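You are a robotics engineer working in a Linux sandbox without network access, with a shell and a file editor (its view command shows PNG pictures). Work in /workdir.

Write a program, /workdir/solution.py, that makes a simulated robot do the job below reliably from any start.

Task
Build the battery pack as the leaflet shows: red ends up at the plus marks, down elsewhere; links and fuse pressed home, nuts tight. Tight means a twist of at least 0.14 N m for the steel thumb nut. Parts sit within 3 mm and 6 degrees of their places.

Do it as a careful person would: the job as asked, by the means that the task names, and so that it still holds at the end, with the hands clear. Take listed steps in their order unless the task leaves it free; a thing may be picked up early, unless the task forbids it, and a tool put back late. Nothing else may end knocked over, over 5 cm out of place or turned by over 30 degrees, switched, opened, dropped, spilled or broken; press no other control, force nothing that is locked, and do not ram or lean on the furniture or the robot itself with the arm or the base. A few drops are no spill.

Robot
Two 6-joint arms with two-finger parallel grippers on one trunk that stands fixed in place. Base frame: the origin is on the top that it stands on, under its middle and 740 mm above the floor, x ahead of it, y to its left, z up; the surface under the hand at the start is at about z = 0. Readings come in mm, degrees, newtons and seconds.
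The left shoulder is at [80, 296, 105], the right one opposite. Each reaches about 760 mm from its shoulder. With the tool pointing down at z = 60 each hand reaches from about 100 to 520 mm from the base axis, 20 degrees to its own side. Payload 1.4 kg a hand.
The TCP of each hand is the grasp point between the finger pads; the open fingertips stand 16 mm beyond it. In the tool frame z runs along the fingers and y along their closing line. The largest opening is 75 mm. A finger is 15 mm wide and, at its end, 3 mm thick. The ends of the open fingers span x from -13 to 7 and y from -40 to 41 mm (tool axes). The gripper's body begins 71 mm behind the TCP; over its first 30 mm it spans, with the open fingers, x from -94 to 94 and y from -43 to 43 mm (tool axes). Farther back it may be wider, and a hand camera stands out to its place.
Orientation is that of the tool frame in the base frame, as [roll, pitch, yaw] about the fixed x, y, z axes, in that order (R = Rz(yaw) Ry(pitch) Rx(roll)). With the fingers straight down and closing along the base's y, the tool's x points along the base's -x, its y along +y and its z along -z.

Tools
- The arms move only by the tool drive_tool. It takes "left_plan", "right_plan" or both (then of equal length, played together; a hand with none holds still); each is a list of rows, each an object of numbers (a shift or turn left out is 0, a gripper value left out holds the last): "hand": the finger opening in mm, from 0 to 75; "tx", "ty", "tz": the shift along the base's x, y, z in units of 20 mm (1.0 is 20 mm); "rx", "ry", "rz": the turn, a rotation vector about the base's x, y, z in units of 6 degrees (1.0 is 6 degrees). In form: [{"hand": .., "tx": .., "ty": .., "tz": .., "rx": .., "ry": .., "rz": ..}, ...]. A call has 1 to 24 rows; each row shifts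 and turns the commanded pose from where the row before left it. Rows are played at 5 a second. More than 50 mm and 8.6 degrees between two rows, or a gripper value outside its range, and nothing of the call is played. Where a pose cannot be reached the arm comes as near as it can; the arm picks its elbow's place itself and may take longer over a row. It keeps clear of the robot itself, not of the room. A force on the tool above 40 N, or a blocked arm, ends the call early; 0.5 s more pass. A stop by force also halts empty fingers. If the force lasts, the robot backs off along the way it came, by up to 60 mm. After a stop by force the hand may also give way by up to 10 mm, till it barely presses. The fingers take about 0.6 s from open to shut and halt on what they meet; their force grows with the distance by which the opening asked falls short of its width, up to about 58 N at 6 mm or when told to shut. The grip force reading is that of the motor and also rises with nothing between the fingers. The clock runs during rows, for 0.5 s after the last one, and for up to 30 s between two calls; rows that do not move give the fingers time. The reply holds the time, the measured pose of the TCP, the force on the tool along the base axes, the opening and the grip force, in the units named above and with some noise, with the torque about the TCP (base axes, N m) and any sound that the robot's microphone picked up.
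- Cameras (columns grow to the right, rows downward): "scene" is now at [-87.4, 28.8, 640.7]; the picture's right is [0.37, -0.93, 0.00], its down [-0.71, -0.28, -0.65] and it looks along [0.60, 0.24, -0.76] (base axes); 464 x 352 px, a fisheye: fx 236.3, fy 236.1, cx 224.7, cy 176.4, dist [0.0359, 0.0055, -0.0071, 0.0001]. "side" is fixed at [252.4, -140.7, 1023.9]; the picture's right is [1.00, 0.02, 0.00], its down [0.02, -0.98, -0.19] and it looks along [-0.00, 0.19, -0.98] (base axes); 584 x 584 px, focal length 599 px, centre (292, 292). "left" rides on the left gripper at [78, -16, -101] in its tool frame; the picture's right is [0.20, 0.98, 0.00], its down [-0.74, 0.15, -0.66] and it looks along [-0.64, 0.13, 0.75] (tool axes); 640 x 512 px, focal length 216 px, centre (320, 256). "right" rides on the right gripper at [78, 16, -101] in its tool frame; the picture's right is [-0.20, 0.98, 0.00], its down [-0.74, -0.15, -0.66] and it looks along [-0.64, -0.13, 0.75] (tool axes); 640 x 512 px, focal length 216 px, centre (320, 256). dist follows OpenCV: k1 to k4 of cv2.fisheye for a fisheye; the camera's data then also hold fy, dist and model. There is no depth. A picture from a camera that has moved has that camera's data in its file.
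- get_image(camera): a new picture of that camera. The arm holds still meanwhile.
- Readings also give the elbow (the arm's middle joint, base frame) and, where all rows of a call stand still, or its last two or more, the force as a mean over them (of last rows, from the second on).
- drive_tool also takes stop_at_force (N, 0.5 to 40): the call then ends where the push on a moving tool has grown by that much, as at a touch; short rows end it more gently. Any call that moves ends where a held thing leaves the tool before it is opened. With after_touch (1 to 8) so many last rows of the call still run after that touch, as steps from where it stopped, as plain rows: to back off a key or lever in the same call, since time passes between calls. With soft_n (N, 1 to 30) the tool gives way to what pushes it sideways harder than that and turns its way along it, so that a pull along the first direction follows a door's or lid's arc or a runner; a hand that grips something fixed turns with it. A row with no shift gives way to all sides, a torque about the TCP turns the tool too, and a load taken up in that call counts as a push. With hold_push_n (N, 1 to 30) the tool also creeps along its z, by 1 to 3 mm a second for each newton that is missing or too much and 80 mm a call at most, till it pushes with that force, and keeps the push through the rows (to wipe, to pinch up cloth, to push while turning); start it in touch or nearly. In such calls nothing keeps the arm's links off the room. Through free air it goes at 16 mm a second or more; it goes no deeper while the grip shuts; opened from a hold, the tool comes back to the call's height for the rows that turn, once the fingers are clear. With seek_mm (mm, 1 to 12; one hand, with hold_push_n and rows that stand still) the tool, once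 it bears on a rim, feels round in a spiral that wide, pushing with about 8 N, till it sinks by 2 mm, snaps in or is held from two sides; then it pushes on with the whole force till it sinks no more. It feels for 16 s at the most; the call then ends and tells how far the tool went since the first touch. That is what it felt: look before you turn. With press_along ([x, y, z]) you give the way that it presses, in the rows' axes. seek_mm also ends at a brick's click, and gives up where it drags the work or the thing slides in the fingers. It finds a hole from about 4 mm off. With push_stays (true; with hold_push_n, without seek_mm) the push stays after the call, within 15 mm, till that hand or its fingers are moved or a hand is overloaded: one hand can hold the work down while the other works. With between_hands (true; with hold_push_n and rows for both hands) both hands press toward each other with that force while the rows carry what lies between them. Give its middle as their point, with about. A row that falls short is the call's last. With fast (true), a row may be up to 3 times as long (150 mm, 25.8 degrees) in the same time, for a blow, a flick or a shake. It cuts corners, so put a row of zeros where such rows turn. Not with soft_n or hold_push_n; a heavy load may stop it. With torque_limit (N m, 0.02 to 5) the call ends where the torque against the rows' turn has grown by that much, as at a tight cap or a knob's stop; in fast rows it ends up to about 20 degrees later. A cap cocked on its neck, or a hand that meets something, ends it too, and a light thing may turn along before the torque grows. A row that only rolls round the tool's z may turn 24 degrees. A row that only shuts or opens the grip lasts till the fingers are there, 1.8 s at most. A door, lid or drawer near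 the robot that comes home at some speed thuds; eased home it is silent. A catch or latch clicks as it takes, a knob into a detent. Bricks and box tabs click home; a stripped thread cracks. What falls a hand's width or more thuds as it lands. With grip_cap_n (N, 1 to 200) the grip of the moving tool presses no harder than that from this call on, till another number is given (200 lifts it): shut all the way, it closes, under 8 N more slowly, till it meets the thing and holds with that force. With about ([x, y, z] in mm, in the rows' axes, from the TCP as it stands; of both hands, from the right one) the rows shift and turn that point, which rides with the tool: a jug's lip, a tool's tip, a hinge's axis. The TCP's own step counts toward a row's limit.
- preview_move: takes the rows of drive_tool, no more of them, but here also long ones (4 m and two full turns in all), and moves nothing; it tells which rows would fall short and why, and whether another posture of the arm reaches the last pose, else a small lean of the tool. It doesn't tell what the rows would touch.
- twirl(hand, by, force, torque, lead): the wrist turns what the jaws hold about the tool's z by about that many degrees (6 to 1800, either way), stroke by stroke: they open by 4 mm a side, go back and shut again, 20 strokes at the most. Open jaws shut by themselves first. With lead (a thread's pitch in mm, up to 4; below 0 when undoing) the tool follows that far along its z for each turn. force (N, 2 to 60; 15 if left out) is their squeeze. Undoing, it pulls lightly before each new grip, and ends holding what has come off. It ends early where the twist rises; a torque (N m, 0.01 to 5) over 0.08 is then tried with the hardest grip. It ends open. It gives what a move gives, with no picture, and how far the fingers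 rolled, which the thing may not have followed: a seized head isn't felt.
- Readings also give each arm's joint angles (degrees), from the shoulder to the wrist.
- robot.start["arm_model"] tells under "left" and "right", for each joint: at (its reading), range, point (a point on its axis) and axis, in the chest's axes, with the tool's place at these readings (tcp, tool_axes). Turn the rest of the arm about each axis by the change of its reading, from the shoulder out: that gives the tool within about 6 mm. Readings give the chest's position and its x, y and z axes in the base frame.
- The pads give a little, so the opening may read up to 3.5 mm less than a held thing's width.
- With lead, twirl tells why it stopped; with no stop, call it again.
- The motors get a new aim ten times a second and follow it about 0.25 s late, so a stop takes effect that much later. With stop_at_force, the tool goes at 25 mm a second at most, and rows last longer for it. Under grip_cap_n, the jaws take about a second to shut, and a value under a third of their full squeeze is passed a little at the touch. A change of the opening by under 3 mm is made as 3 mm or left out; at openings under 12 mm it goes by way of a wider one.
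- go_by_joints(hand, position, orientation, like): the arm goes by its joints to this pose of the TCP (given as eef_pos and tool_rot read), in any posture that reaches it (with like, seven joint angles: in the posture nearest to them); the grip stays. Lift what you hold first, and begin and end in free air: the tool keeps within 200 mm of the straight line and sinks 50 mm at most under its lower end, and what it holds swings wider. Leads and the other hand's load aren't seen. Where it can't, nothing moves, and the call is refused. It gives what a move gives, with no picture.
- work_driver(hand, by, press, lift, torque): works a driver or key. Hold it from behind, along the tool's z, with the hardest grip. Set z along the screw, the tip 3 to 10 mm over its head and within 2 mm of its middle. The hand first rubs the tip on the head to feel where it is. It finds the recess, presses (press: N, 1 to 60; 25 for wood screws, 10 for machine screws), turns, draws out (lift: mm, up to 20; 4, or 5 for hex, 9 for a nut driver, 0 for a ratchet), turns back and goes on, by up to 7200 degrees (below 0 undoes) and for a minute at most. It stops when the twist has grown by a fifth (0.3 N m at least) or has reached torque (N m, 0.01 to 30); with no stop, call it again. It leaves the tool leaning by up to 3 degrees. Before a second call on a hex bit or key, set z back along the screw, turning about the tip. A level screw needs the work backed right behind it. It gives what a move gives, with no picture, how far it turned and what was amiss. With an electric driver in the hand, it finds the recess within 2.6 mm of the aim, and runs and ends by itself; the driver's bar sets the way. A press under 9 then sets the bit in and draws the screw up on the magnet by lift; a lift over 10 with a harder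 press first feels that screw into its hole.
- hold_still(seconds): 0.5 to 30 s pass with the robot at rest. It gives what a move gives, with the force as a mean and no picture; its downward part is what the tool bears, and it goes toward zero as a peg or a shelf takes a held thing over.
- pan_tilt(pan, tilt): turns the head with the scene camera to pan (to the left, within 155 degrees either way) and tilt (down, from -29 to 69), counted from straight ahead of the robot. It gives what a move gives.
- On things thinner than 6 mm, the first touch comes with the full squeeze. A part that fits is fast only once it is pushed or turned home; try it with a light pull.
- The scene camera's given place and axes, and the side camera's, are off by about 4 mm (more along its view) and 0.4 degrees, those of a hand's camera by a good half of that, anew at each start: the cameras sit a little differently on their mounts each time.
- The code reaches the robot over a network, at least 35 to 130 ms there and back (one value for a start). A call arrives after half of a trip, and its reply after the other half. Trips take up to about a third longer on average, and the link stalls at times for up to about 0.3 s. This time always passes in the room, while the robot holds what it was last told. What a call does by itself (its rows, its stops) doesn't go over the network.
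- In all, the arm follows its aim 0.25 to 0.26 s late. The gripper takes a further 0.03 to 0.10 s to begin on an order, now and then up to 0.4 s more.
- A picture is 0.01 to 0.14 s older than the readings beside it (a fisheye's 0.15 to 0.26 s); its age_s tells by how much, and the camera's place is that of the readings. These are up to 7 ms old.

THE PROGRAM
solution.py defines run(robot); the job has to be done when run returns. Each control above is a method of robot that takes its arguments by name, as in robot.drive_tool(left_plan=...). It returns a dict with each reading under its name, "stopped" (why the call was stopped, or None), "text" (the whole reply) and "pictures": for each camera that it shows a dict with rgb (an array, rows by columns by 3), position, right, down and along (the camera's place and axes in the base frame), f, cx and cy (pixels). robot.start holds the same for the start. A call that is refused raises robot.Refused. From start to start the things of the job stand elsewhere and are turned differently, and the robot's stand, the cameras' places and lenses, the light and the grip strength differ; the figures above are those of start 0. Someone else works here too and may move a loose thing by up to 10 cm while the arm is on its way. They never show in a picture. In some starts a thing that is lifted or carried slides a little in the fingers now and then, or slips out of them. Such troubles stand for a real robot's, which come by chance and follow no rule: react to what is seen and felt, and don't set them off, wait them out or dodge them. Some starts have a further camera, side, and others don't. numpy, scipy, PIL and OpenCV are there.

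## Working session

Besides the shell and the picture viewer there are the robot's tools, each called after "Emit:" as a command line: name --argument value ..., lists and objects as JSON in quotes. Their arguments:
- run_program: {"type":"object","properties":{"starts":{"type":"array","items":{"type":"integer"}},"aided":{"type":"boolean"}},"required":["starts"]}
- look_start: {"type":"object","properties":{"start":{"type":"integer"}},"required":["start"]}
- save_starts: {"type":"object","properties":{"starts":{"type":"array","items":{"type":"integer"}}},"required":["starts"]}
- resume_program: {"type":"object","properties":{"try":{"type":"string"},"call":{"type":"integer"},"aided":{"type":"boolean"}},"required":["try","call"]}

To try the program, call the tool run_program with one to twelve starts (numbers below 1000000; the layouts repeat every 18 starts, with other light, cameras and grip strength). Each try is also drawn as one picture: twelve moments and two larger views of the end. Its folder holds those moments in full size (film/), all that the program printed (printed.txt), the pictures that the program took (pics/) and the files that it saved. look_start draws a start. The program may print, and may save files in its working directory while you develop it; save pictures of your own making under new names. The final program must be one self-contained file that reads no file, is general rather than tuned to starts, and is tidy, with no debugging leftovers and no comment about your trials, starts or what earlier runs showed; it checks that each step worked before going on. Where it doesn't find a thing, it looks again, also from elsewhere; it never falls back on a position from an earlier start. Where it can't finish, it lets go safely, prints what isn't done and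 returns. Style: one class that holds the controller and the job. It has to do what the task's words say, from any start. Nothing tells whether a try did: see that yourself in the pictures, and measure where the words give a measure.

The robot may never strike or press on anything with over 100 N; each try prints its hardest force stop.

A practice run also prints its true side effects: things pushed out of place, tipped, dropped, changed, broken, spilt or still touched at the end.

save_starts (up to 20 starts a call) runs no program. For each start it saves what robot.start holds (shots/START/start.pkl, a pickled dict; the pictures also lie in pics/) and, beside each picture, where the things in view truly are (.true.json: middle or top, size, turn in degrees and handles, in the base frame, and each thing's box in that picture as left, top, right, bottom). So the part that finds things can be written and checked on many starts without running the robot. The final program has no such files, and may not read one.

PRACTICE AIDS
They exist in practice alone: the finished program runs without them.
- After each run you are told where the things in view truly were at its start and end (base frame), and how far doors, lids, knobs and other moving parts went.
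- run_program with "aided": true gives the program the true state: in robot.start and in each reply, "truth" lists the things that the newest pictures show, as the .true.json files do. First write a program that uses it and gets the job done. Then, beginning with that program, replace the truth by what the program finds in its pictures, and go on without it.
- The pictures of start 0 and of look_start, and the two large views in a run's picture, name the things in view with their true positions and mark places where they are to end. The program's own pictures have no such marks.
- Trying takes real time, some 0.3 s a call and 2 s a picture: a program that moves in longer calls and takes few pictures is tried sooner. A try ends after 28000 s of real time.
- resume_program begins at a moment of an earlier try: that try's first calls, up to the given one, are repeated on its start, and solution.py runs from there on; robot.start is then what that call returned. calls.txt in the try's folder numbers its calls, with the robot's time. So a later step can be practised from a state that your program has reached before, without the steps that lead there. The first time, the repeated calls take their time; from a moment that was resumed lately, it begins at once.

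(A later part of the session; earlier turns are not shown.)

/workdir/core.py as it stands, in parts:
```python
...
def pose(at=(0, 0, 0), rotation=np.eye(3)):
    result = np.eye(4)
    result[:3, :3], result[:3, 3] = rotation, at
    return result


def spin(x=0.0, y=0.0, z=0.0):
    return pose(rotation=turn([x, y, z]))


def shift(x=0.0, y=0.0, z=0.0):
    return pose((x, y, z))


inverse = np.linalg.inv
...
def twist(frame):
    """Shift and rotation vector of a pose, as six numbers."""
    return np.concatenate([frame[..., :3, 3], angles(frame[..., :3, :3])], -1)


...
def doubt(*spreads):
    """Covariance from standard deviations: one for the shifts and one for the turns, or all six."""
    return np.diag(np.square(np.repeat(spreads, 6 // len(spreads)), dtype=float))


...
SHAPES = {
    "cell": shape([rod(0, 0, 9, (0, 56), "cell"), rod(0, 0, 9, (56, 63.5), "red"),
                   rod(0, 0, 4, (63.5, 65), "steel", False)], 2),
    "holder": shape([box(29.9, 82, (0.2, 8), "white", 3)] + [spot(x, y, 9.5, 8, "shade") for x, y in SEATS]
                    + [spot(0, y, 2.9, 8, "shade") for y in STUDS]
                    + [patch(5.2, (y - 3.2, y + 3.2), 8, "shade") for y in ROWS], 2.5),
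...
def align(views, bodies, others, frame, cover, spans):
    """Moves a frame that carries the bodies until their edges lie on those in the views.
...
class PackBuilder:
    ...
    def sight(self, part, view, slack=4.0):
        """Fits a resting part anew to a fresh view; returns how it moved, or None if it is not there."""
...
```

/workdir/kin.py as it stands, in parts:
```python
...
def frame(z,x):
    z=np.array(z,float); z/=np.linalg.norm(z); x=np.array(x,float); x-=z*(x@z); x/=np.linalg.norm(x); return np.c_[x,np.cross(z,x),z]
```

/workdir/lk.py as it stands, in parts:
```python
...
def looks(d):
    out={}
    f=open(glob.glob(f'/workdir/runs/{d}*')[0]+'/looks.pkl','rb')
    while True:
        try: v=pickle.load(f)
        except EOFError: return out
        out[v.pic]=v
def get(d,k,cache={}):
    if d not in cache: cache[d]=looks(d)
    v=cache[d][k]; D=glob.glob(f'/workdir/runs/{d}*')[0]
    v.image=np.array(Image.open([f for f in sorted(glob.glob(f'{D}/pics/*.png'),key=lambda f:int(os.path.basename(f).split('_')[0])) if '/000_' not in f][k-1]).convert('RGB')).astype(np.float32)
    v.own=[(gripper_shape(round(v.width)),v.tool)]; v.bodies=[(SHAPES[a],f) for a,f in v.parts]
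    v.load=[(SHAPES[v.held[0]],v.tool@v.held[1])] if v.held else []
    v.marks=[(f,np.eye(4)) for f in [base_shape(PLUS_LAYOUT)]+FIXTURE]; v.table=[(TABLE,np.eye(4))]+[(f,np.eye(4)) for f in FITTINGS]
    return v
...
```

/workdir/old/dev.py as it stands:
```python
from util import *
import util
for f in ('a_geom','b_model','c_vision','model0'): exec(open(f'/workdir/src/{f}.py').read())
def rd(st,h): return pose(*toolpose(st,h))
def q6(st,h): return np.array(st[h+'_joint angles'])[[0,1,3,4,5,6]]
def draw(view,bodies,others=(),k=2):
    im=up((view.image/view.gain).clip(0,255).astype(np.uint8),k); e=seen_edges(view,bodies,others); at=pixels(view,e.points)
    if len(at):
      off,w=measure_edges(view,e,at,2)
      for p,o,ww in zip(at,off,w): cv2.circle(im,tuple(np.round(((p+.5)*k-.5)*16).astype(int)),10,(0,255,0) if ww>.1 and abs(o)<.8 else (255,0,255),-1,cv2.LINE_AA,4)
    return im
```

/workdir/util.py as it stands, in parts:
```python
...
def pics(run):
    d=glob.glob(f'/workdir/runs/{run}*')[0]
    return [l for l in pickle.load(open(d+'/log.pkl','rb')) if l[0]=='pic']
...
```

```bash
cd /workdir && grep -v "^  look\|settle\|sight.*OK" runs/018_start0/out.txt | cut -c1-260 | awk '/call 318/{f=1} f' | tail -n +5 | sed 's/slip \[[^]]*\]//; s/; the commanded pose is now the measured one//; s/.hold_push_n.: //; s/.press_along.: \[0, 0, -1\]//' | head -135
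```

```text
   load e0.95/19 o0.84  w10.1 at [125.5 -181.1 30.2] z [0.4 -0.1] yaw 75.1
== call 334 t=449 spacer 1 cpu 54
 plan 0.2s ('right', 'place', 'tilt', 45, '[-5.3 62.8 99.4]', 'cost 1.2', None)
   load e0.99/20 o0.82  w10.1 at [-3.7 73.2 113.0] z [0.0 0.1] yaw 60.2
   load e0.99/15 o0.72  w10.1 at [-0.2 71.6 107.7] z [-0.1 -0.0] yaw 59.8
   load e0.93/19 o0.77  w10.1 at [1.3 71.6 104.3] z [-0.4 -0.9] yaw 59.8
   [342 drive_tool] the right tool went since the first touch: [-0.1, -2.3, -22.4]
   [342 drive_tool] stopped in row 2 (right hand): it sank and bears again, or is held from two sides
   drive 342 {9, , 'seek_mm': 3} None 8.3s went [0.1 -2.1 -21.6] F [-1.6 -0.7 2.2] w10.1 g58
   load e0.61/5 o0.56  w10.1 at [1.2 71.1 82.5] z [-0.6 -3.5] yaw 61.0
   load e0.61/5 o0.55  w10.1 at [1.3 71.2 82.4] z [-0.6 -3.6] yaw 61.0
   load e0.52/6 o0.55  w10.1 at [1.3 71.4 82.3] z [-0.7 -3.8] yaw 61.1
   load e0.50/6 o0.55  w10.1 at [1.6 71.9 82.1] z [-0.8 -4.1] yaw 61.1
   drive 350 {} 17.0 1.2s went [1.9 2.0 -2.2] F [-0.2 -1.3 2.9] w17.2 g0
   standing spacer e0.61/37 o0.13 [0.2 -0.1 0.9] 0.3deg
== call 352 t=470 board 1 cpu 55
 plan 0.4s ('right', 'pick', 'tilt', 14, '[81.3 -81.6 36.7]', 'cost 6.5', 'w25')
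   drive 360 {} 0.0 1.3s went [0.6 0.0 0.8] F [-3.5 -1.8 -0.1] w25.0 g58
   load e0.73/183 o0.77  w25.0 at [81.6 -77.8 16.0] z [-0.2 -4.9] yaw -177.5
   load e0.89/183 o0.77  w25.0 at [81.8 -78.5 47.2] z [-0.1 -4.0] yaw -177.4
== call 363 t=480 board 1 cpu 57
 plan 0.2s ('right', 'relay', 'tilt', 10, '[-240.9 30.0 19.2]', 'cost 5.0', None)
   load e0.90/182 o0.79  w25.0 at [-239.9 28.6 34.0] z [0.2 0.4] yaw 80.0
   load e0.91/182 o0.79  w25.0 at [-240.1 29.6 5.5] z [0.2 0.3] yaw 79.9
   drive 370 {} 34.2 1.3s went [0.0 0.1 -1.9] F [0.4 3.8 0.7] w33.9 g0
== call 372 t=493 board 1 cpu 58
 plan 0.1s ('left', 'pick', 'tilt', 20, '[-242.1 29.8 21.1]', 'cost 2.2', 'w25')
   drive 380 {} 0.0 1.2s went [0.6 0.2 -0.3] F [-0.1 1.2 0.5] w25.0 g58
   load e0.89/152 o0.81  w25.0 at [-239.6 29.4 0.3] z [0.1 -0.2] yaw 79.6
   load e0.90/152 o0.82  w25.0 at [-239.4 29.6 29.7] z [0.1 -0.3] yaw 79.5
== call 383 t=507 board 1 cpu 60
 plan 0.0s ('left', 'place', 'tilt', 20, '[0.1 2.1 116.0]', 'cost 0.7', None)
   load e0.89/152 o0.78  w25.0 at [-0.5 0.4 120.7] z [-0.2 0.0] yaw 0.1
   load e0.90/151 o0.77  w25.0 at [-0.1 0.4 106.1] z [-0.0 -0.1] yaw 0.1
   load e0.87/149 o0.80  w25.0 at [0.4 -0.8 100.8] z [0.1 -0.0] yaw -0.2
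   load e0.87/147 o0.78  w25.0 at [0.5 -0.7 96.1] z [0.1 -0.3] yaw -0.2
   load e0.88/147 o0.78  w25.0 at [0.5 -0.7 96.1] z [-0.2 -0.2] yaw -0.2
   load e0.87/147 o0.78  w25.0 at [0.4 -0.8 96.1] z [-0.2 -0.2] yaw -0.2
   drive 397 {} 31.2 1.2s went [-0.6 0.9 -2.9] F [-3.0 1.3 2.5] w31.2 g0
   standing board e0.85/171 o0.76 [-0.3 -0.4 1.7] 0.9deg
   drive 406 {12, } None 3.5s went [-0.6 0.5 -10.8] F [-1.7 2.1 11.1] w0.0 g44
   standing board e0.86/191 o0.67 [-0.1 -0.4 0.9] 1.5deg
== call 409 t=533 nut 2 cpu 62
 plan 1.7s ('left', 'pick', 'tilt', 0, '[-10.0 139.0 30.0]', 'cost 2.1', 'w19')
   drive 417 {} 0.0 1.2s went [-1.1 -0.2 -0.7] F [3.5 -0.4 2.3] w18.7 g58
   load e0.86/29 o0.13  w18.7 at [-9.9 139.1 9.6] z [-0.1 -0.0] yaw 74.9
   load e0.63/43 o0.28  w18.7 at [-9.1 138.4 39.3] z [-0.1 0.2] yaw 75.0
== call 420 t=548 nut 2 cpu 65
 plan 0.1s ('left', 'place', 'tilt', 0, '[-0.1 71.7 115.9]', 'cost 1.1', None)
   load e0.65/40 o0.19  w18.7 at [0.5 72.2 123.8] z [-0.2 0.5] yaw 75.2
   load e0.68/40 o0.13  w18.7 at [0.6 72.2 106.2] z [0.0 -0.6] yaw 75.0
   load e0.81/42 o0.12  w18.7 at [-0.1 70.5 107.3] z [-0.1 -0.3] yaw 74.9
   load e0.77/40 o0.12  w18.7 at [0.2 72.1 106.7] z [-0.1 -0.3] yaw 75.1
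   load e0.74/38 o0.16  w17.9 at [0.3 73.0 100.5] z [-0.2 0.2] yaw 75.1
   [439 twirl] fingers rolled: 268.0
   [439 twirl] strokes: 6
   [439 twirl] stopped: the arm has no room for the strokes
   [441 twirl] fingers rolled: 87.0
   [441 twirl] strokes: 4
   [441 twirl] stopped: the arm has no room for the strokes
   [443 twirl] fingers rolled: 110.0
   [443 twirl] strokes: 4
   [443 twirl] stopped: the arm has no room for the strokes
   [445 twirl] fingers rolled: 45.0
   [445 twirl] strokes: 4
   [445 twirl] stopped: the arm has no room for the strokes
   drive 447 {} 25.0 1.1s went [-0.4 -0.6 0.2] F [0.7 -0.1 0.2] w25.4 g0
   standing nut e0.76/82 o0.79 [0.2 -0.2 4.0] 0.7deg
== call 449 t=704 nut 1 cpu 67
 plan 0.1s ('right', 'pick', 'tilt', 0, '[35.0 -207.0 30.0]', 'cost 2.9', 'w19')
   drive 466 {} 0.0 0.9s went [0.0 0.1 -0.1] F [0.1 -0.8 0.3] w18.7 g58
   load e0.80/42 o0.30  w18.7 at [35.0 -207.0 10.0] z [-0.1 -0.0] yaw 105.1
   load e0.76/42 o0.32  w18.7 at [35.1 -206.9 39.0] z [0.1 -0.0] yaw 105.1
== call 469 t=731 nut 1 cpu 68
 plan 0.1s ('right', 'place', 'tilt', 0, '[0.1 -72.5 116.4]', 'cost 1.8', None)
   load e0.92/41 o0.27  w18.7 at [0.3 -73.3 125.5] z [-0.3 -0.2] yaw -74.7
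   load e0.92/39 o0.16  w18.7 at [0.4 -71.4 106.5] z [-0.0 -0.1] yaw -74.9
   load e0.90/40 o0.16  w18.7 at [-0.2 -71.7 106.4] z [0.1 -0.1] yaw -74.9
   load e0.77/44 o0.15  w18.7 at [-0.6 -72.1 102.6] z [0.2 0.3] yaw -74.9
   [480 twirl] fingers rolled: 73.0
   [480 twirl] strokes: 5
   [480 twirl] stopped: the arm has no room for the strokes
   [482 twirl] fingers rolled: 24.0
   [482 twirl] strokes: 3
   [482 twirl] stopped: the arm has no room for the strokes
   [484 twirl] fingers rolled: 14.0
   [484 twirl] strokes: 3
   [484 twirl] stopped: the arm has no room for the strokes
   [486 twirl] fingers rolled: 57.0
   [486 twirl] strokes: 3
   [486 twirl] stopped: the arm has no room for the strokes
   drive 488 {} 25.0 1.1s went [-0.5 -0.7 -0.3] F [2.2 1.1 1.1] w25.0 g0
   standing nut e0.21/81 o0.67 [0.1 0.0 0.6] 0.2deg
== call 490 t=865 fuse 1 cpu 69
 plan 0.8s ('right', 'pick', 'tilt', 0, '[-114.6 -109.3 27.2]', 'cost 8.4', 'w19')
   drive 501 {} 0.0 0.9s went [0.4 -0.3 0.4] F [-1.1 0.0 0.7] w17.9 g58
   load e0.44/44 o0.18  w17.9 at [-120.2 -108.0 12.6] z [55.2 -15.2] yaw -105.4
   load e0.62/44 o0.10  w17.9 at [-119.7 -107.3 43.1] z [55.2 -15.3] yaw -105.5
== call 504 t=885 fuse 1 cpu 71
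 plan 0.2s ('right', 'relay', 'tilt', 0, '[-30.0 -213.9 26.7]', 'cost 7.0', None)
   load e0.54/43 o0.09  w17.6 at [-30.8 -207.7 46.4] z [0.9 -57.3] yaw -179.1
   load e0.45/44 o0.01  w17.6 at [-30.1 -208.1 19.1] z [-0.0 -57.3] yaw 180.0
   drive 510 {} 27.6 0.9s went [0.2 0.1 -1.5] F [-2.1 -1.2 0.6] w27.7 g0
== call 512 t=894 fuse 1 cpu 72
 plan 0.1s ('right', 'pick', 'tilt', -35, '[-30.8 -224.3 26.5]', 'cost 4.3', 'w19')
   drive 522 {} 0.0 1.0s went [0.3 0.1 0.1] F [-3.0 -0.2 -0.4] w17.6 g58
   load e0.66/47 o0.81  w17.6 at [-30.1 -208.6 13.0] z [-0.0 -57.3] yaw -0.0
   load e0.55/44 o0.83  w17.6 at [-30.3 -208.3 44.6] z [-0.0 -57.3] yaw -0.0
== call 525 t=911 fuse 1 cpu 72
 plan 0.1s ('right', 'place', 'tilt', 56, '[-13.1 -37.9 119.8]', 'cost 2.0', None)
   load e0.60/45 o0.07  w17.6 at [-2.2 -37.9 130.9] z [0.1 -0.3] yaw 90.1
   load e0.59/43 o0.00  w17.6 at [-0.3 -38.1 113.5] z [0.2 0.2] yaw 90.0
   load e0.60/43 o0.00  w17.6 at [2.2 -37.2 111.8] z [-1.0 -0.0] yaw 89.8
   [533 drive_tool] the right tool went since the first touch: [-0.7, -0.3, -3.5]
   drive 533 {9, , 'seek_mm': 3} None 17.0s went [-1.4 0.5 -4.3] F [-1.5 -0.4 9.8] w17.6 g58
   load e0.51/38 o0.00  w17.6 at [1.9 -37.5 109.2] z [-4.1 -0.2] yaw 90.6
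   load e0.47/38 o0.00  w17.6 at [2.0 -37.4 109.3] z [-5.0 -0.3] yaw 90.0
   load e0.47/32 o0.00  w17.6 at [5.8 -38.3 106.4] z [-5.7 -0.8] yaw 89.4
   load e0.51/30 o0.00  w17.6 at [6.5 -38.0 105.9] z [-6.1 -0.9] yaw 89.2
   drive 541 {} 24.6 1.4s went [-2.1 2.5 -10.0] F [-1.0 -0.9 7.6] w24.6 g0
   standing fuse e0.46/67 o0.00 [-0.0 0.1 1.3] 0.1deg
   drive 553 {30, } None 3.3s went [23.2 -1.9 -15.1] F [-5.4 -1.4 24.6] w0.0 g45
   standing fuse e0.00/14 o0.00 [0.0 0.0 0.0] 0.0deg
```

```bash
cd /workdir && awk '/call 152 /{f=1} /call 189 /{f=0} /call 228 /{f=1} /call 280 /{f=0} f' runs/018_start0/out.txt | grep "look\|settle" | cut -c1-110; C=80 Z=3 COLS=3 python lk.py 018_start0 54 55 58 59 62 63 >/dev/null
```

```text
  look 59 r sure 0.91/65 [-0.5 0.2 0.2 0.0 -0.0 -0.2] tcp [0.8 31.5 127.4]
   settle 3 [0.9 -0.9 19.7] -> [0.1 -0.2 -0.8] 0.3deg
  look 60 r UNSURE 0.88/36 [0.5 -0.3 -0.2 0.2 -0.0 0.0] tcp [0.3 31.7 106.6]
   settle 6 [0.4 -0.6 -1.0] -> [-0.4 -0.1 -0.4] 0.1deg
  look 61 r UNSURE 0.86/38 [0.0 0.0 -0.1 0.1 -0.1 -0.1] tcp [-0.5 32.1 107.2]
  look 62 r UNSURE 0.96/28 [0.2 -0.1 -0.4 0.1 0.0 -0.1] tcp [0.9 32.1 104.7]
  look 63 r UNSURE 0.00/0 [0.1 -0.1 -0.3 0.1 -0.0 -0.1] tcp [-0.6 33.0 98.8]
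  look 64 r UNSURE 0.22/1 [0.4 -0.2 -0.1 0.1 -0.0 -0.1] tcp [-0.6 33.0 97.9]
  look 65 r UNSURE 0.00/1 [0.1 -0.0 -0.0 0.1 -0.1 -0.1] tcp [-0.8 33.1 97.5]
  look 66 r UNSURE 0.00/2 [0.2 -0.1 -0.1 0.2 0.0 -0.1] tcp [-0.8 33.2 97.0]
  look 67 r UNSURE 0.92/37 [0.1 -0.0 0.1 0.1 -0.1 -0.1] tcp [-0.3 32.4 120.4]
  look 68 l sure 0.93/493 [-0.0 -0.4 0.2 -0.1 0.1 0.0] tcp [-1.1 42.0 129.4]
   settle 2 [-0.4 -0.4 12.6] -> [-0.1 -0.0 -0.3] 0.3deg
  look 69 l sure 0.92/470 [0.2 -0.4 0.2 -0.1 0.0 -0.1] tcp [-1.1 42.1 116.3]
  look 70 l UNSURE 0.92/470 [-0.1 0.2 0.3 -0.1 -0.0 -0.1] tcp [-2.9 44.8 99.7]
  look 71 l sure 0.92/461 [-0.1 -1.0 -0.3 -0.1 -0.0 0.0] tcp [-1.0 42.8 108.1]
  look 85 r sure 0.95/71 [0.0 -1.0 -0.0 0.2 0.0 -0.1] tcp [0.6 1.7 126.2]
   settle 4 [0.7 -1.6 18.9] -> [-0.3 0.2 0.4] 0.3deg
  look 86 r sure 0.84/114 [0.1 1.4 0.6 0.1 -0.1 -0.2] tcp [-1.7 3.9 107.3]
   settle 6 [-1.7 0.6 -0.0] -> [0.1 0.4 -0.5] 0.1deg
  look 87 r sure 0.86/114 [0.5 -0.6 -0.7 0.1 0.0 -0.1] tcp [0.6 2.8 106.8]
   settle 5 [0.7 -0.5 -0.5] -> [0.0 0.2 0.7] 0.4deg
  look 88 r sure 0.86/105 [0.3 -0.7 -0.9 0.2 -0.1 -0.1] tcp [0.7 2.7 108.3]
   settle 3 [0.7 -0.6 1.0] -> [-0.2 -0.1 -1.0] 0.1deg
  look 89 r sure 0.86/120 [0.3 -0.1 0.1 0.1 -0.0 -0.1] tcp [-0.1 3.1 105.9]
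  look 90 r sure 0.86/130 [-0.2 -0.5 -0.7 0.2 -0.1 -0.1] tcp [0.3 3.5 104.5]
  look 91 r sure 0.84/245 [-3.2 -0.6 0.4 0.2 -0.6 0.2] tcp [-0.4 1.0 99.8]
  look 92 r sure 0.83/244 [-0.7 -0.4 -0.7 0.2 -0.1 -0.1] tcp [-0.1 1.2 99.6]
  look 93 r sure 0.76/261 [-2.1 -0.5 -1.2 0.4 -0.2 -0.3] tcp [-0.1 1.2 99.1]
  look 94 r sure 0.73/235 [-2.2 -0.1 -1.2 0.2 -0.3 -0.3] tcp [-0.1 1.3 98.9]
  look 95 r sure 0.88/258 [6.2 2.2 4.1 -0.3 0.9 -0.0] tcp [1.6 -9.0 95.4]
  look 96 r sure 0.88/519 [0.9 0.9 -0.6 0.3 0.2 0.2] tcp [-11.9 11.7 123.8]
   settle 3 [-4.8 -4.2 8.8] -> [0.3 0.4 0.5] 0.2deg
  look 97 r sure 0.87/493 [-1.5 -1.2 -1.1 0.3 0.2 -0.2] tcp [-8.2 17.9 116.0]
   settle 3 [-1.1 2.0 1.0] -> [0.1 0.1 -0.6] 0.3deg
  look 98 r UNSURE 0.84/443 [1.2 0.5 0.8 -0.1 -0.1 0.1] tcp [-8.1 13.1 97.0]
  look 99 r sure 0.83/472 [-1.2 -1.3 -4.0 0.6 0.4 -0.2] tcp [-9.3 16.7 108.8]
```

```bash
cd /workdir && C=80 Z=2 COLS=4 python lk.py 018_start0 60 63 67 68 70 71 90 91 95 96 98 99
```

```text
(no output)
```

View /workdir/v/tmp.png

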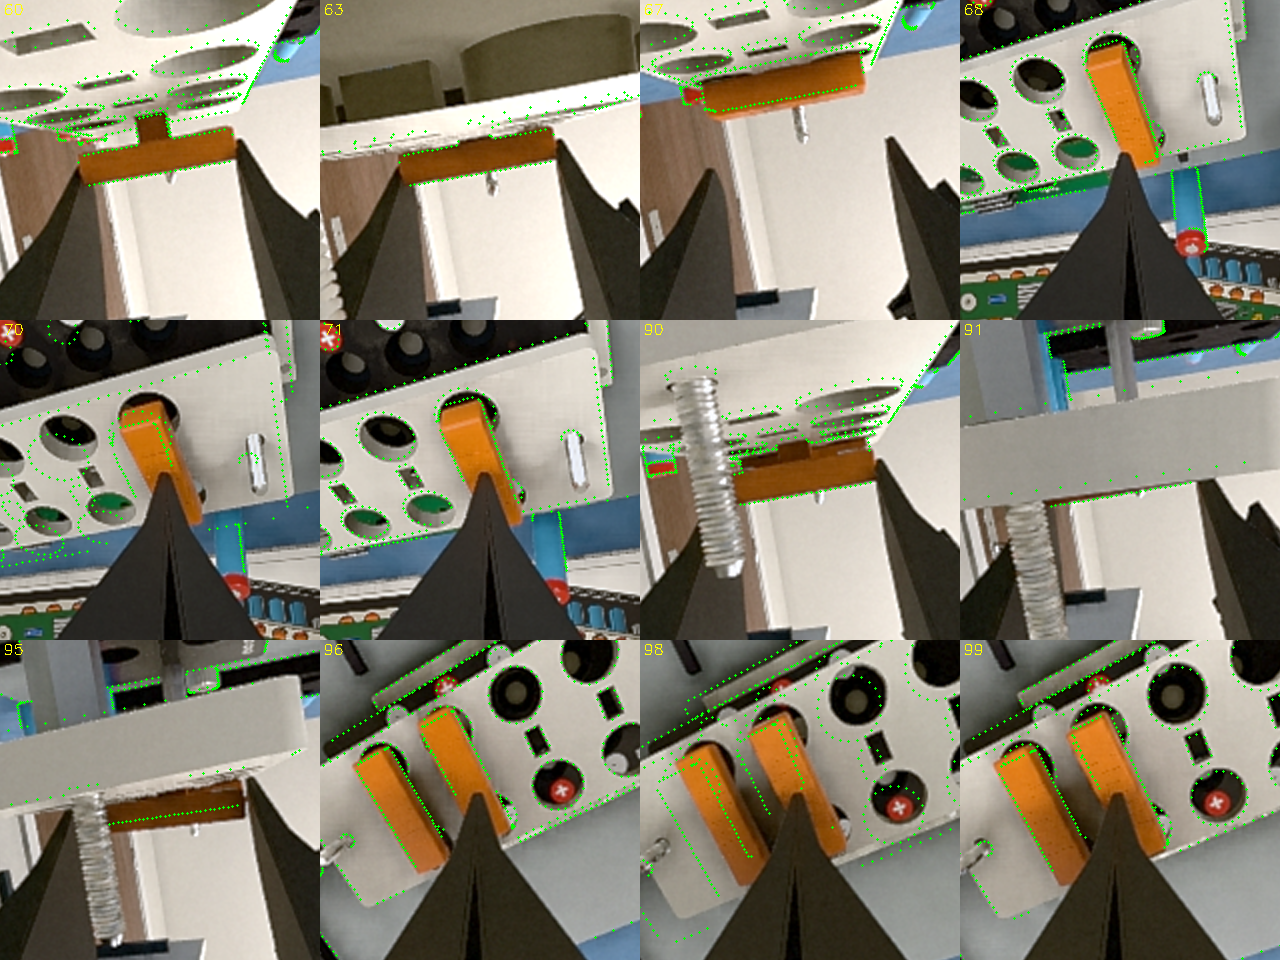

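```bash
cd /workdir && cat > lg.sh <<'EOF'
#!/bin/bash
# lg.sh run from to [extra-filter] : compact log between calls
awk -v a=$2 -v b=$3 '/^== call/{f=($3>=a && $3<b)} f' runs/$1*/out.txt | grep -v "${4:-^  look\|settle\|sight.*OK}" | sed 's/; the commanded pose is now the measured one//; s/.hold_push_n.: /push/; s/, .press_along.: \[0, 0, -1\]//; s/drive_tool//; s/ None / /; s/the .* tool went since the first touch/since touch/; s/stopped in row . (.* hand): //; s/-0\.0/0/g; s/\b0\.0\b/0/g' | { [ -z "$SLIP" ] && sed 's/slip \[[^]]*\] //' || cat; } | cut -c1-${W:-170}
EOF
chmod +x lg.sh; ./lg.sh 018_start1 0 9999 "^  look\|settle\|sight.*OK\|load\|drive.*{} " | head -120
```

```text
== call 52 t=103 holder 1 cpu 24
 plan 0.2s ('left', 'pick', 'tilt', 10, '[-91.9 1.0 36.0]', 'cost 2.2', 'w60')
== call 68 t=141 holder 1 cpu 26
 plan 0.0s ('left', 'place', 'tilt', 10, '[-0.1 0 90.7]', 'cost 0.7', None)
   standing holder e0.95/370 o0.59 [0.4 0.3 1.0] 0.2deg
== call 97 t=166 link 2 cpu 29
 plan 0.7s ('right', 'pick', 'tilt', -25, '[-136.1 -149.6 26.1]', 'cost 6.3', 'w48')
== call 118 t=190 link 2 cpu 30
 plan 0.1s ('right', 'place', 'tilt', 60, '[0 31.0 97.2]', 'cost 2.8', None)
   [131 ] since touch: [-1.2, -2.7, -1.0]
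   drive 131 {push9, 'seek_mm': 3} 17.7s went [-1.0 -0.6 -4.5] F [-2.4 -9.8 13.3] w46.7 g58
   [162 ] since touch: [0.3, 0.3, -2.5]
   [162 ] it sank and bears again, or is held from two sides
   drive 162 {push9, 'seek_mm': 3} 8.0s went [-0.7 1.4 -1.7] F [1.6 -4.4 2.7] w46.7 g58
   standing link e0.28/99 o0.44 [-0.3 0.2 11.7] 0.7deg
   drive 185 {push30} 3.4s went [-2.4 -3.5 -16.6] F [-3.1 -2.3 27.7] w0.0 g44
   standing link e0.74/63 o0.93 [-0.1 0.1 2.8] 1.2deg
== call 188 t=281 link 1 cpu 34
 plan 4.0s ('right', 'pick', 'tilt', 0, '[-21.5 -310.2 17.4]', 'cost 8.8', 'w48')
== call 202 t=302 link 1 cpu 39
 plan 4.6s ('right', 'relay', 'tilt', -3, '[-89.0 -92.8 27.2]', 'cost 7.8', None)
== call 214 t=324 link 1 cpu 45
 plan 0.1s ('right', 'pick', 'tilt', -30, '[-84.4 -104.2 27.0]', 'cost 5.0', 'w48')
== call 227 t=344 link 1 cpu 46
 plan 0.1s ('right', 'place', 'tilt', 60, '[-0.1 3.6 96.5]', 'cost 2.9', None)
   [242 ] since touch: [-0.7, -0.5, -3.2]
   [242 ] it sank and bears again, or is held from two sides
   drive 242 {push9, 'seek_mm': 3} 7.5s went [-1.4 0.2 -3.0] F [-2.8 -1.7 1.4] w46.7 g58
   [250 ] heard: snap
   standing link e0.85/30 o0.84 [0.2 0 3.7] 2.1deg
   drive 259 {push30} 3.8s went [-2.8 -1.5 -17.3] F [-1.3 -0.3 30.1] w0.0 g44
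   standing link e0.91/59 o0.92 [-0.2 0.3 1.4] 0.7deg
== call 262 t=390 spacer 2 cpu 49
 plan 2.4s ('right', 'pick', 'tilt', 10, '[30.7 -200.3 30.3]', 'cost 1.9', 'w11')
== call 278 t=408 spacer 2 cpu 52
 plan 0.4s ('right', 'place', 'tilt', 11, '[-0.7 -72.6 100.6]', 'cost 0.9', None)
   standing spacer e0.69/50 o0.50 [0.1 -0.1 0.6] 0.1deg
== call 311 t=437 spacer 1 cpu 55
 plan 0.2s ('right', 'pick', 'tilt', 15, '[68.4 -175.6 30.2]', 'cost 1.9', 'w11')
== call 322 t=447 spacer 1 cpu 56
 plan 0.2s ('right', 'place', 'tilt', 20, '[-0.7 70.6 100.3]', 'cost 0.9', None)
   standing spacer e0.69/47 o0.20 [-0.2 0.1 0.6] 0.1deg
== call 344 t=467 board 1 cpu 57
 plan 0.3s ('left', 'pick', 'tilt', 20, '[80.1 2.1 39.1]', 'cost 2.1', 'w25')
== call 358 t=488 board 1 cpu 59
 plan 0.0s ('left', 'place', 'tilt', 20, '[0 2.1 115.8]', 'cost 0.6', None)
   standing board e0.86/169 o0.74 [0.1 0.4 1.1] 0.6deg
== call 381 t=508 nut 2 cpu 62
 plan 1.5s ('right', 'pick', 'tilt', 0, '[107.0 -192.0 30.0]', 'cost 2.1', 'w19')
   sight nut NO e0.83/81 o0.20 moved [-0.6 0 0] 0.0deg
the nut is not where it was
 detect 3 views 2s nu[112 -199 20]0.68
== call 398 t=540 nut 2 cpu 66
 plan 0.1s ('right', 'pick', 'tilt', 0, '[-17.9 -228.1 30.1]', 'cost 2.2', 'w19')
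== call 410 t=554 nut 2 cpu 67
 plan 0.1s ('right', 'place', 'tilt', 0, '[0 -72.0 115.6]', 'cost 1.1', None)
   [419 twirl] fingers rolled: 296.0
   [419 twirl] strokes: 6
   [419 twirl] stopped: the arm has no room for the strokes
   [421 twirl] fingers rolled: 2.0
   [421 twirl] strokes: 2
   [421 twirl] stopped: the grip shut on nothing
   [423 twirl] fingers rolled: 0
   [423 twirl] strokes: 0
   [423 twirl] stopped: the grip shut on nothing
   [425 twirl] fingers rolled: 0
   [425 twirl] strokes: 0
   [425 twirl] stopped: the jaws are shut, and hold nothing
   standing nut e0.71/82 o0.63 [0.3 -0.1 4.8] 0.8deg
== call 428 t=654 nut 1 cpu 68
 plan 0.2s ('right', 'pick', 'tilt', -20, '[104.7 -189.9 27.6]', 'cost 8.0', 'w19')
== call 444 t=678 nut 1 cpu 70
 plan 0.2s ('right', 'relay', 'tilt', 50, '[-93.5 85.8 25.3]', 'cost 6.8', None)
== call 455 t=694 nut 1 cpu 71
 plan 0.1s ('left', 'pick', 'tilt', 0, '[-90.8 90.1 29.9]', 'cost 2.0', 'w19')
   sight nut NO e0.51/83 o0.45 moved [-0.3 0.2 0] 0.0deg
the nut is not where it was
 detect 3 views 1s nu[-84 96 20]0.73
== call 471 t=722 nut 1 cpu 73
 plan 0.2s ('right', 'pick', 'tilt', 45, '[-97.4 83.2 27.0]', 'cost 7.7', 'w19')
== call 490 t=746 nut 1 cpu 74
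 plan 0.2s ('right', 'relay', 'tilt', -24, '[-93.3 90.6 32.2]', 'cost 6.0', None)
== call 499 t=760 nut 1 cpu 75
 plan 0.1s ('left', 'pick', 'tilt', 0, '[-93.3 91.9 29.9]', 'cost 2.0', 'w19')
== call 514 t=788 nut 1 cpu 76
 plan 0.1s ('left', 'place', 'tilt', 0, '[0.3 72.2 115.9]', 'cost 1.1', None)
   [536 ] since touch: [-0.2, 0.8, -1.2]
   drive 536 {push9, 'seek_mm': 3} 17.5s went [0.2 1.0 -1.9] F [-5.2 -1.0 7.1] w17.9 g58
   [538 twirl] fingers rolled: 35.0
   [538 twirl] strokes: 3
   [538 twirl] stopped: the arm has no room for the strokes
   [540 twirl] fingers rolled: 16.0
   [540 twirl] strokes: 3
   [540 twirl] stopped: the arm has no room for the strokes
   [542 twirl] fingers rolled: 3.0
   [542 twirl] strokes: 3
   [542 twirl] stopped: the arm has no room for the strokes
   [544 twirl] fingers rolled: 16.0
   [544 twirl] strokes: 3
   [544 twirl] stopped: the arm has no room for the strokes
   standing nut e0.58/80 o0.27 [-0.1 0 3.9] 0.1deg
== call 547 t=926 fuse 1 cpu 79
 plan 0.9s ('right', 'pick', 'tilt', 10, '[-64.1 -179.9 28.1]', 'cost 9.8', 'w18')
== call 562 t=949 fuse 1 cpu 81
 plan 0.4s ('right', 'relay', 'tilt', 11, '[-89.8 -0.8 27.2]', 'cost 7.3', None)
   sight fuse NO e0.62/87 o0.18 moved [0.3 1.7 0] 0.1deg
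the fuse did not stay where it was put
 detect 3 views 0s 
 detect 11 views 1s fu[-89 3 13]0.70
== call 597 t=1023 fuse 1 cpu 86
 plan 0.1s ('left', 'pick', 'tilt', -30, '[-101.4 -4.5 27.0]', 'cost 4.6', 'w19')
== call 613 t=1045 fuse 1 cpu 87
 plan 0.1s ('left', 'place', 'tilt', 60, '[-15.0 -38.0 120.3]', 'cost 1.9', None)
   [631 ] since touch: [1.4, 0.1, -5.4]
   [631 ] heard: snap
   [631 ] it sank and bears again, or is held from two sides
   drive 631 {push9, 'seek_mm': 3} 10.9s went [2.2 0.8 -5.9] F [-1.8 -1.0 2.2] w17.6 g58
   standing fuse e0.67/63 o0.37 [0 0 2.5] 0.2deg
   drive 649 {push30} 3.5s went [3.5 -7.5 -38.9] F [5.0 11.3 27.9] w0.0 g44
   standing fuse e0.18/29 o0.64 [1.0 -0.8 7.0] 1.8deg
```

```bash
cd /workdir && ./lg.sh 018_start1 613 9999 "xxx" | grep -v "settle" | tail -22; C=60 Z=3 COLS=4 python lk.py 018_start1 212 216 217 219 220 221 222 223
```

```text
   load e0.96/370 o0.69 w58.9 at [-91.9 -0.1 17.9] z [0.1 0.1] yaw -0.1
  look 264 l sure 0.85/253 [0.3 0.7 0.4 0.1 0.1 0] tcp [-91.6 1.0 65.8]
   load e0.82/346 o0.68 w58.9 at [-91.9 0.1 47.7] z [0.2 -0.1] yaw 0
== call 638 t=1240 holder 1 cpu 143
 plan 0.0s ('left', 'place', 'tilt', 10, '[0.2 1.0 91.1]', 'cost 0.8', None)
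  look 265 l sure 0.95/177 [-0.8 1.6 -1.3 0 -0.1 0] tcp [4.7 0.4 134.2]
   load e0.84/366 o0.64 w58.9 at [4.6 -0.7 116.1] z [-0.2 0.3] yaw 0.2
  look 266 l sure 0.94/102 [-1.0 -1.1 0.1 0 0 0.1] tcp [-0.1 -0.3 125.7]
   load e0.84/367 o0.65 w58.9 at [-0.3 -1.3 107.6] z [0.1 0] yaw 0
  look 267 l sure 0.87/114 [-0.4 -0.1 0.3 0.1 -0.1 0] tcp [0 1.0 124.7]
   load e0.83/369 o0.64 w58.9 at [-0.1 0 106.6] z [0 0] yaw 0
  look 268 l sure 0.88/114 [-0.2 0.4 0.1 0.1 0 -0.1] tcp [-0.3 1.2 119.8]
   load e0.79/355 o0.64 w58.9 at [-0.4 0.3 101.6] z [0.1 -0.1] yaw 0
  look 269 l sure 0.88/166 [-0.4 0.1 -0.2 0.1 0 0] tcp [-0.2 1.2 104.6]
   load e0.85/338 o0.64 w58.9 at [-0.4 0.2 86.5] z [0.1 -0.2] yaw -0.1
  look 270 l sure 0.89/170 [-0.2 0.3 -0.5 0.1 -0.1 0] tcp [0.4 0.6 92.3]
   load e0.90/352 o0.62 w58.9 at [0.3 -0.4 74.1] z [0 0.1] yaw -0.1
  look 271 l sure 0.89/170 [-0.5 -0.4 -0.7 0 -0.1 0] tcp [0.4 0.6 92.2]
   load e0.90/353 o0.63 w58.9 at [0.3 -0.4 74.1] z [-0.1 0.1] yaw -0.1
   drive 662 {} 66.0 2.4s went [-0.3 -0.2 0.3] F [0.2 -0.1 -0.2] w65.9 g0
  look 272 l sure 0.94/244 [0.4 0 -0.3 0.1 0 0] tcp [1.4 0 120.2]
   standing holder e0.97/371 o0.67 [0.3 -0.3 1.1] 0.2deg
```

View /workdir/v/tmp.png

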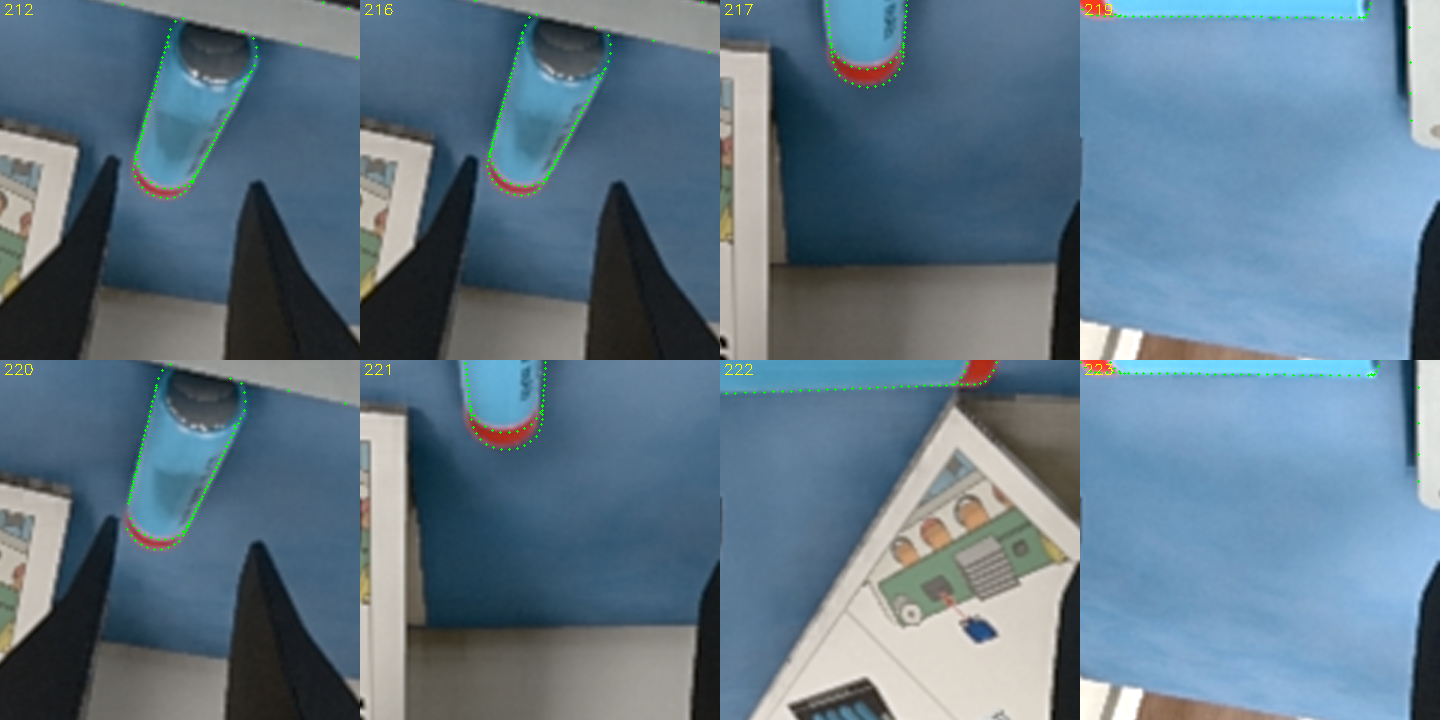

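```bash
cd /workdir && sed -i 's#runs/$1\*/out.txt#runs/$1/out.txt#' lg.sh && sed -i "s#/workdir/runs/{d}\*#/workdir/runs/{d}#g" lk.py && ./lg.sh 018_start13 0 9999 "^  look\|settle\|sight.*OK\|load\|drive.*{} " | head -64; ./lg.sh 018_start1 613 9999 "settle" | tail -14; C=60 Z=2 COLS=5 python lk.py 018_start1 211 212 213 214 217 218 219 221 222 223
```

```text
== call 49 t=97 cell 4 cpu 24
 plan 2.6s ('left', 'pick', 'tilt', 20, '[57.0 153.4 68.8]', 'cost 1.6', 'w18')
== call 68 t=133 cell 4 cpu 27
 plan 0.6s ('left', 'place', 'tilt', 20, '[-18.8 42.6 76.8]', 'cost 0.6', None)
   [94 ] since touch: [0.8, -0.2, 0]
   drive 94 {push9, 'seek_mm': 3} 17.8s went [0.9 -0.7 -8.7] F [-3.0 3.2 7.6] w17.0 g53
   standing cell e0.92/93 o0.86 [-0.1 -0.1 0.6] 0.1deg
== call 98 t=175 cell 3 cpu 30
 plan 1.1s ('left', 'pick', 'tilt', 20, '[57.0 226.5 68.9]', 'cost 1.6', 'w18')
== call 112 t=188 cell 3 cpu 32
 plan 0.5s ('left', 'place', 'tilt', 20, '[-18.9 -13.0 75.2]', 'cost 0.6', None)
   standing cell e0.93/95 o0.86 [-0.1 -0.1 0.3] 0.4deg
== call 127 t=202 cell 2 cpu 33
 plan 0.9s ('left', 'pick', 'tilt', 20, '[66.3 112.1 68.8]', 'cost 1.6', 'w18')
== call 138 t=212 cell 2 cpu 35
 plan 0.3s ('left', 'place', 'tilt', 20, '[16.5 15.7 74.6]', 'cost 0.6', None)
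   standing cell e0.88/89 o0.77 [0.1 0.1 0.1] 0.3deg
== call 154 t=225 cell 1 cpu 36
 plan 0.6s ('left', 'pick', 'tilt', 20, '[-29.0 143.4 68.8]', 'cost 1.7', 'w18')
== call 166 t=236 cell 1 cpu 38
 plan 0.2s ('left', 'place', 'tilt', 20, '[16.9 -41.2 75.2]', 'cost 0.7', None)
   standing cell e0.87/84 o0.85 [-0.1 0 0.4] 0.4deg
== call 187 t=255 cell 4 cpu 39
 plan 0.8s ('left', 'pick', 'tilt', 35, '[123.7 207.9 17.9]', 'cost 3.6', 'w18')
   sight cell NO e0.47/107 o0.40 moved [0 -0.4 0] 0.3deg
the cell is not where it was
 detect 3 views 1s ce[117 207 9]0.74
== call 196 t=275 cell 4 cpu 41
 plan 0.8s ('left', 'pick', 'tilt', 35, '[123.8 207.4 17.8]', 'cost 3.6', 'w18')
   sight cell NO e0.50/105 o0.39 moved [-0.4 0.6 0] 0.5deg
the cell is not where it was
 detect 3 views 1s ce[117 207 9]0.74
== call 205 t=294 cell 4 cpu 43
 plan 0.7s ('left', 'pick', 'tilt', 35, '[123.9 207.4 17.8]', 'cost 3.6', 'w18')
   sight cell NO e0.46/108 o0.37 moved [0.4 0.5 0] 0.7deg
the cell is not where it was
 detect 3 views 1s ce[117 208 9]0.82
== call 214 t=314 cell 4 cpu 45
 plan 0.7s ('left', 'pick', 'tilt', 35, '[123.9 207.7 17.8]', 'cost 3.6', 'w18')
   sight cell NO e0.48/96 o0.36 moved [0.1 0.2 0] 0.3deg
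the cell is not where it was
 detect 3 views 1s ce[117 207 9]0.74t
== call 223 t=334 cell 4 cpu 47
 plan 0.8s ('left', 'pick', 'tilt', 35, '[123.8 207.5 17.8]', 'cost 3.6', 'w18')
   sight cell NO e0.46/104 o0.39 moved [-0.2 0.6 0.1] 1.0deg
the cell is not where it was
 detect 3 views 1s ce[118 208 9]0.75t
== call 232 t=354 cell 4 cpu 49
 plan 0.9s ('left', 'pick', 'tilt', 35, '[124.0 207.9 17.5]', 'cost 3.6', 'w18')
   sight cell NO e0.45/103 o0.42 moved [-0.5 -0.3 0] 0.5deg
the cell is not where it was
 detect 3 views 1s ce[117 208 9]0.73
== call 241 t=374 cell 4 cpu 51
 plan 0.9s ('left', 'pick', 'tilt', 35, '[124.0 207.6 17.8]', 'cost 3.6', 'w18')
   sight cell NO e0.48/104 o0.41 moved [0 0.2 0] 0.4deg
the cell is not where it was
 detect 3 views 1s ce[117 207 9]0.73
== call 250 t=394 cell 4 cpu 53
 plan 0.8s ('left', 'pick', 'tilt', 35, '[124.0 207.3 17.8]', 'cost 3.6', 'w18')
   sight cell NO e0.46/104 o0.40 moved [0 0.4 0] 0.4deg
the cell is not where it was
 detect 3 views 1s ce[117 207 9]0.75
== call 259 t=414 cell 4 cpu 56
 plan 0.8s ('left', 'pick', 'tilt', 35, '[123.9 207.3 17.8]', 'cost 3.6', 'w18')
   load e0.66/26 o0.00 w17.6 at [3.7 -38.4 106.6] z [-5.8 3.3] yaw 90.6
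  look 217 l sure 0.70/241 [-0.3 -0.1 -0.2 0.1 -0.1 -0.1] tcp [-11.0 -37.5 121.2]
   load e0.56/32 o0.00 w17.6 at [5.7 -38.2 107.3] z [-6.8 3.4] yaw 90.7
  look 218 l sure 0.66/235 [-0.7 0.2 0.6 -0.1 -0.3 -0.1] tcp [-9.8 -37.6 121.1]
   load e0.59/32 o0.00 w17.6 at [7.1 -38.2 107.5] z [-7.5 3.5] yaw 90.9
   drive 639 {} 24.6 1.3s went [-2.4 0 -7.7] F [-0.4 0.4 2.0] w24.6 g0
  look 219 l sure 0.92/188 [1.9 0 0.7 0.1 0.1 0] tcp [-13.7 -35.5 139.8]
   standing fuse e0.67/63 o0.37 [0 0 2.5] 0.2deg
  look 220 l sure 0.94/302 [1.2 0.2 0.6 -0.1 0 0.1] tcp [3.0 -33.5 152.1]
  look 221 l sure 0.91/280 [0.3 -0.2 0 -0.1 -0.1 0] tcp [4.0 -32.3 140.2]
   drive 649 {push30} 3.5s went [3.5 -7.5 -38.9] F [5.0 11.3 27.9] w0.0 g44
  look 222 l UNSURE 0.91/253 [-0.3 -0.6 -0.7 0.1 -0.1 -0.1] tcp [7.5 -38.6 101.8]
  look 223 l sure 0.93/231 [0.8 -2.4 -2.2 0.5 0.4 -0.2] tcp [11.1 -39.7 112.2]
   standing fuse e0.18/29 o0.64 [1.0 -0.8 7.0] 1.8deg
```

View /workdir/v/tmp.png

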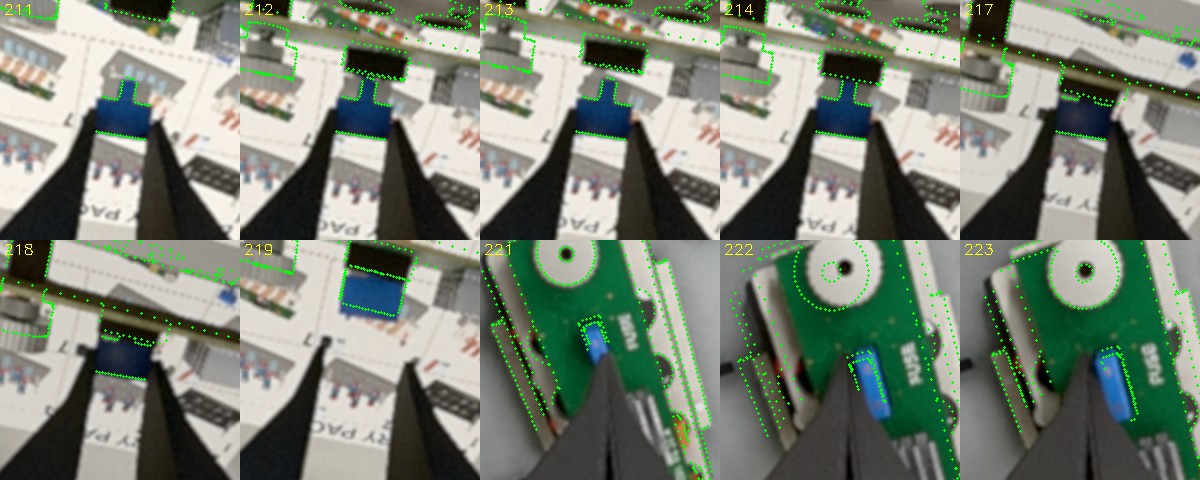

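```bash
cd /workdir && cat > t24.py <<'EOF'
from lk import *
def meas(run,pics,kind,frame,spread=(1,1,3,3,3,3),extra=[]):
    vs=[v for v in (get(run,k) for k in pics) if v.sure]
    for v in vs: v.own=v.own+v.load
    v=vs[-1]; oth=v.marks+v.table+[b for b in v.bodies if np.linalg.norm(b[1][:3,3]-frame[:3,3])>4]+extra
    f=align(vs,[(SHAPES[kind],frame)],oth,frame,doubt(*spread),(6,5,4,3,2,2)); t=twist(inverse(pose(rotation=frame[:3,:3]))@pose(rotation=f.frame[:3,:3]))
    print(run,pics[0],kind,len(vs),'score %.2f'%f.score,f.frame[:3,3],t[3:],'+-',np.sqrt(np.diag(f.cover))[:3].round(2))
if __name__=='__main__':
  R='018_start0'
  meas(R,[68,69],'link',shift(0,42,83)); meas(R,[71,96,97],'link',shift(0,42,83)); meas(R,range(105,132),'link',shift(0,42,83)); meas(R,[96,97],'link',shift(0,14,87)); meas(R,range(105,132),'link',shift(0,14,84))
  meas(R,range(105,132),'holder',shift(0,0,74))
  R='018_start1'
  for y in (42,14): meas(R,range(92,135),'link',shift(0,y,84))
  meas(R,[220,221,223],'fuse',shift(0,-38,106)@spin(z=90)); meas(R,[220,221,223],'board',shift(0,0,96))
  for y in (72,-72): meas(R,[219,220,221,223],'nut',shift(0,y,100))
EOF
python t24.py; grep -n "" runs/018_start0/calls.txt | sed -n '278,282p' | cut -c1-200; grep -c "" runs/018_start0/printed.txt; ls runs/018_start0/film | tail -3
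```

```text
018_start0 68 link 2 score 0.83 [ 0.  42.9 84.3] [2.3 0.1 0.9] +- [0.7 0.2 0.9]
018_start0 71 link 3 score 0.86 [ 0.6 42.2 81.8] [-2.2  1.6  0.4] +- [0.2 0.1 0.3]
018_start0 105 link 27 score 0.76 [ 0.4 41.4 83.2] [-0.6  0.1 -0.2] +- [0.1 0.1 0.1]
018_start0 96 link 2 score 0.72 [ 1.3 13.6 87.3] [ 2.   2.7 -1.3] +- [0.3 0.1 1.2]
018_start0 105 link 27 score 0.71 [ 0.8 13.5 84. ] [ 4.   1.4 -0.2] +- [0.1 0.1 0. ]
018_start0 105 holder 27 score 0.65 [ 0.4 -0.5 74.2] [0.1 0.1 0.1] +- [0. 0. 0.]
018_start1 92 link 42 score 0.75 [-0.8 40.6 86.2] [ 3.5 -7.7 -0.5] +- [0.  0.1 0. ]
018_start1 92 link 42 score 0.85 [ 0.1 13.1 82.5] [-1.2  0.7  0.5] +- [0.1 0.1 0.1]
018_start1 220 fuse 3 score 0.61 [  0.2 -37.8 105.5] [ 0.4  0.3 -0.1] +- [0.5 0.5 2.5]
018_start1 220 board 3 score 0.68 [ 0.2 -0.5 96.5] [-0.1  0.3 -0.1] +- [0.2 0.1 1.1]
018_start1 219 nut 4 score 0.66 [  0.1  71.9 102. ] [-0.   0.1  0. ] +- [0.7 0.7 0.3]
018_start1 219 nut 4 score 0.79 [  0.1 -72.2 101.6] [-0.1 -0.5  0. ] +- [0.4 0.2 0.2]
278:278 395.1 s get_image
279:279 396.7 s drive_tool
280:280 396.7 s get_image
281:281 404.7 s drive_tool
282:282 408.5 s drive_tool
1
09_704s.png
10_836s.png
11_976s.png
```

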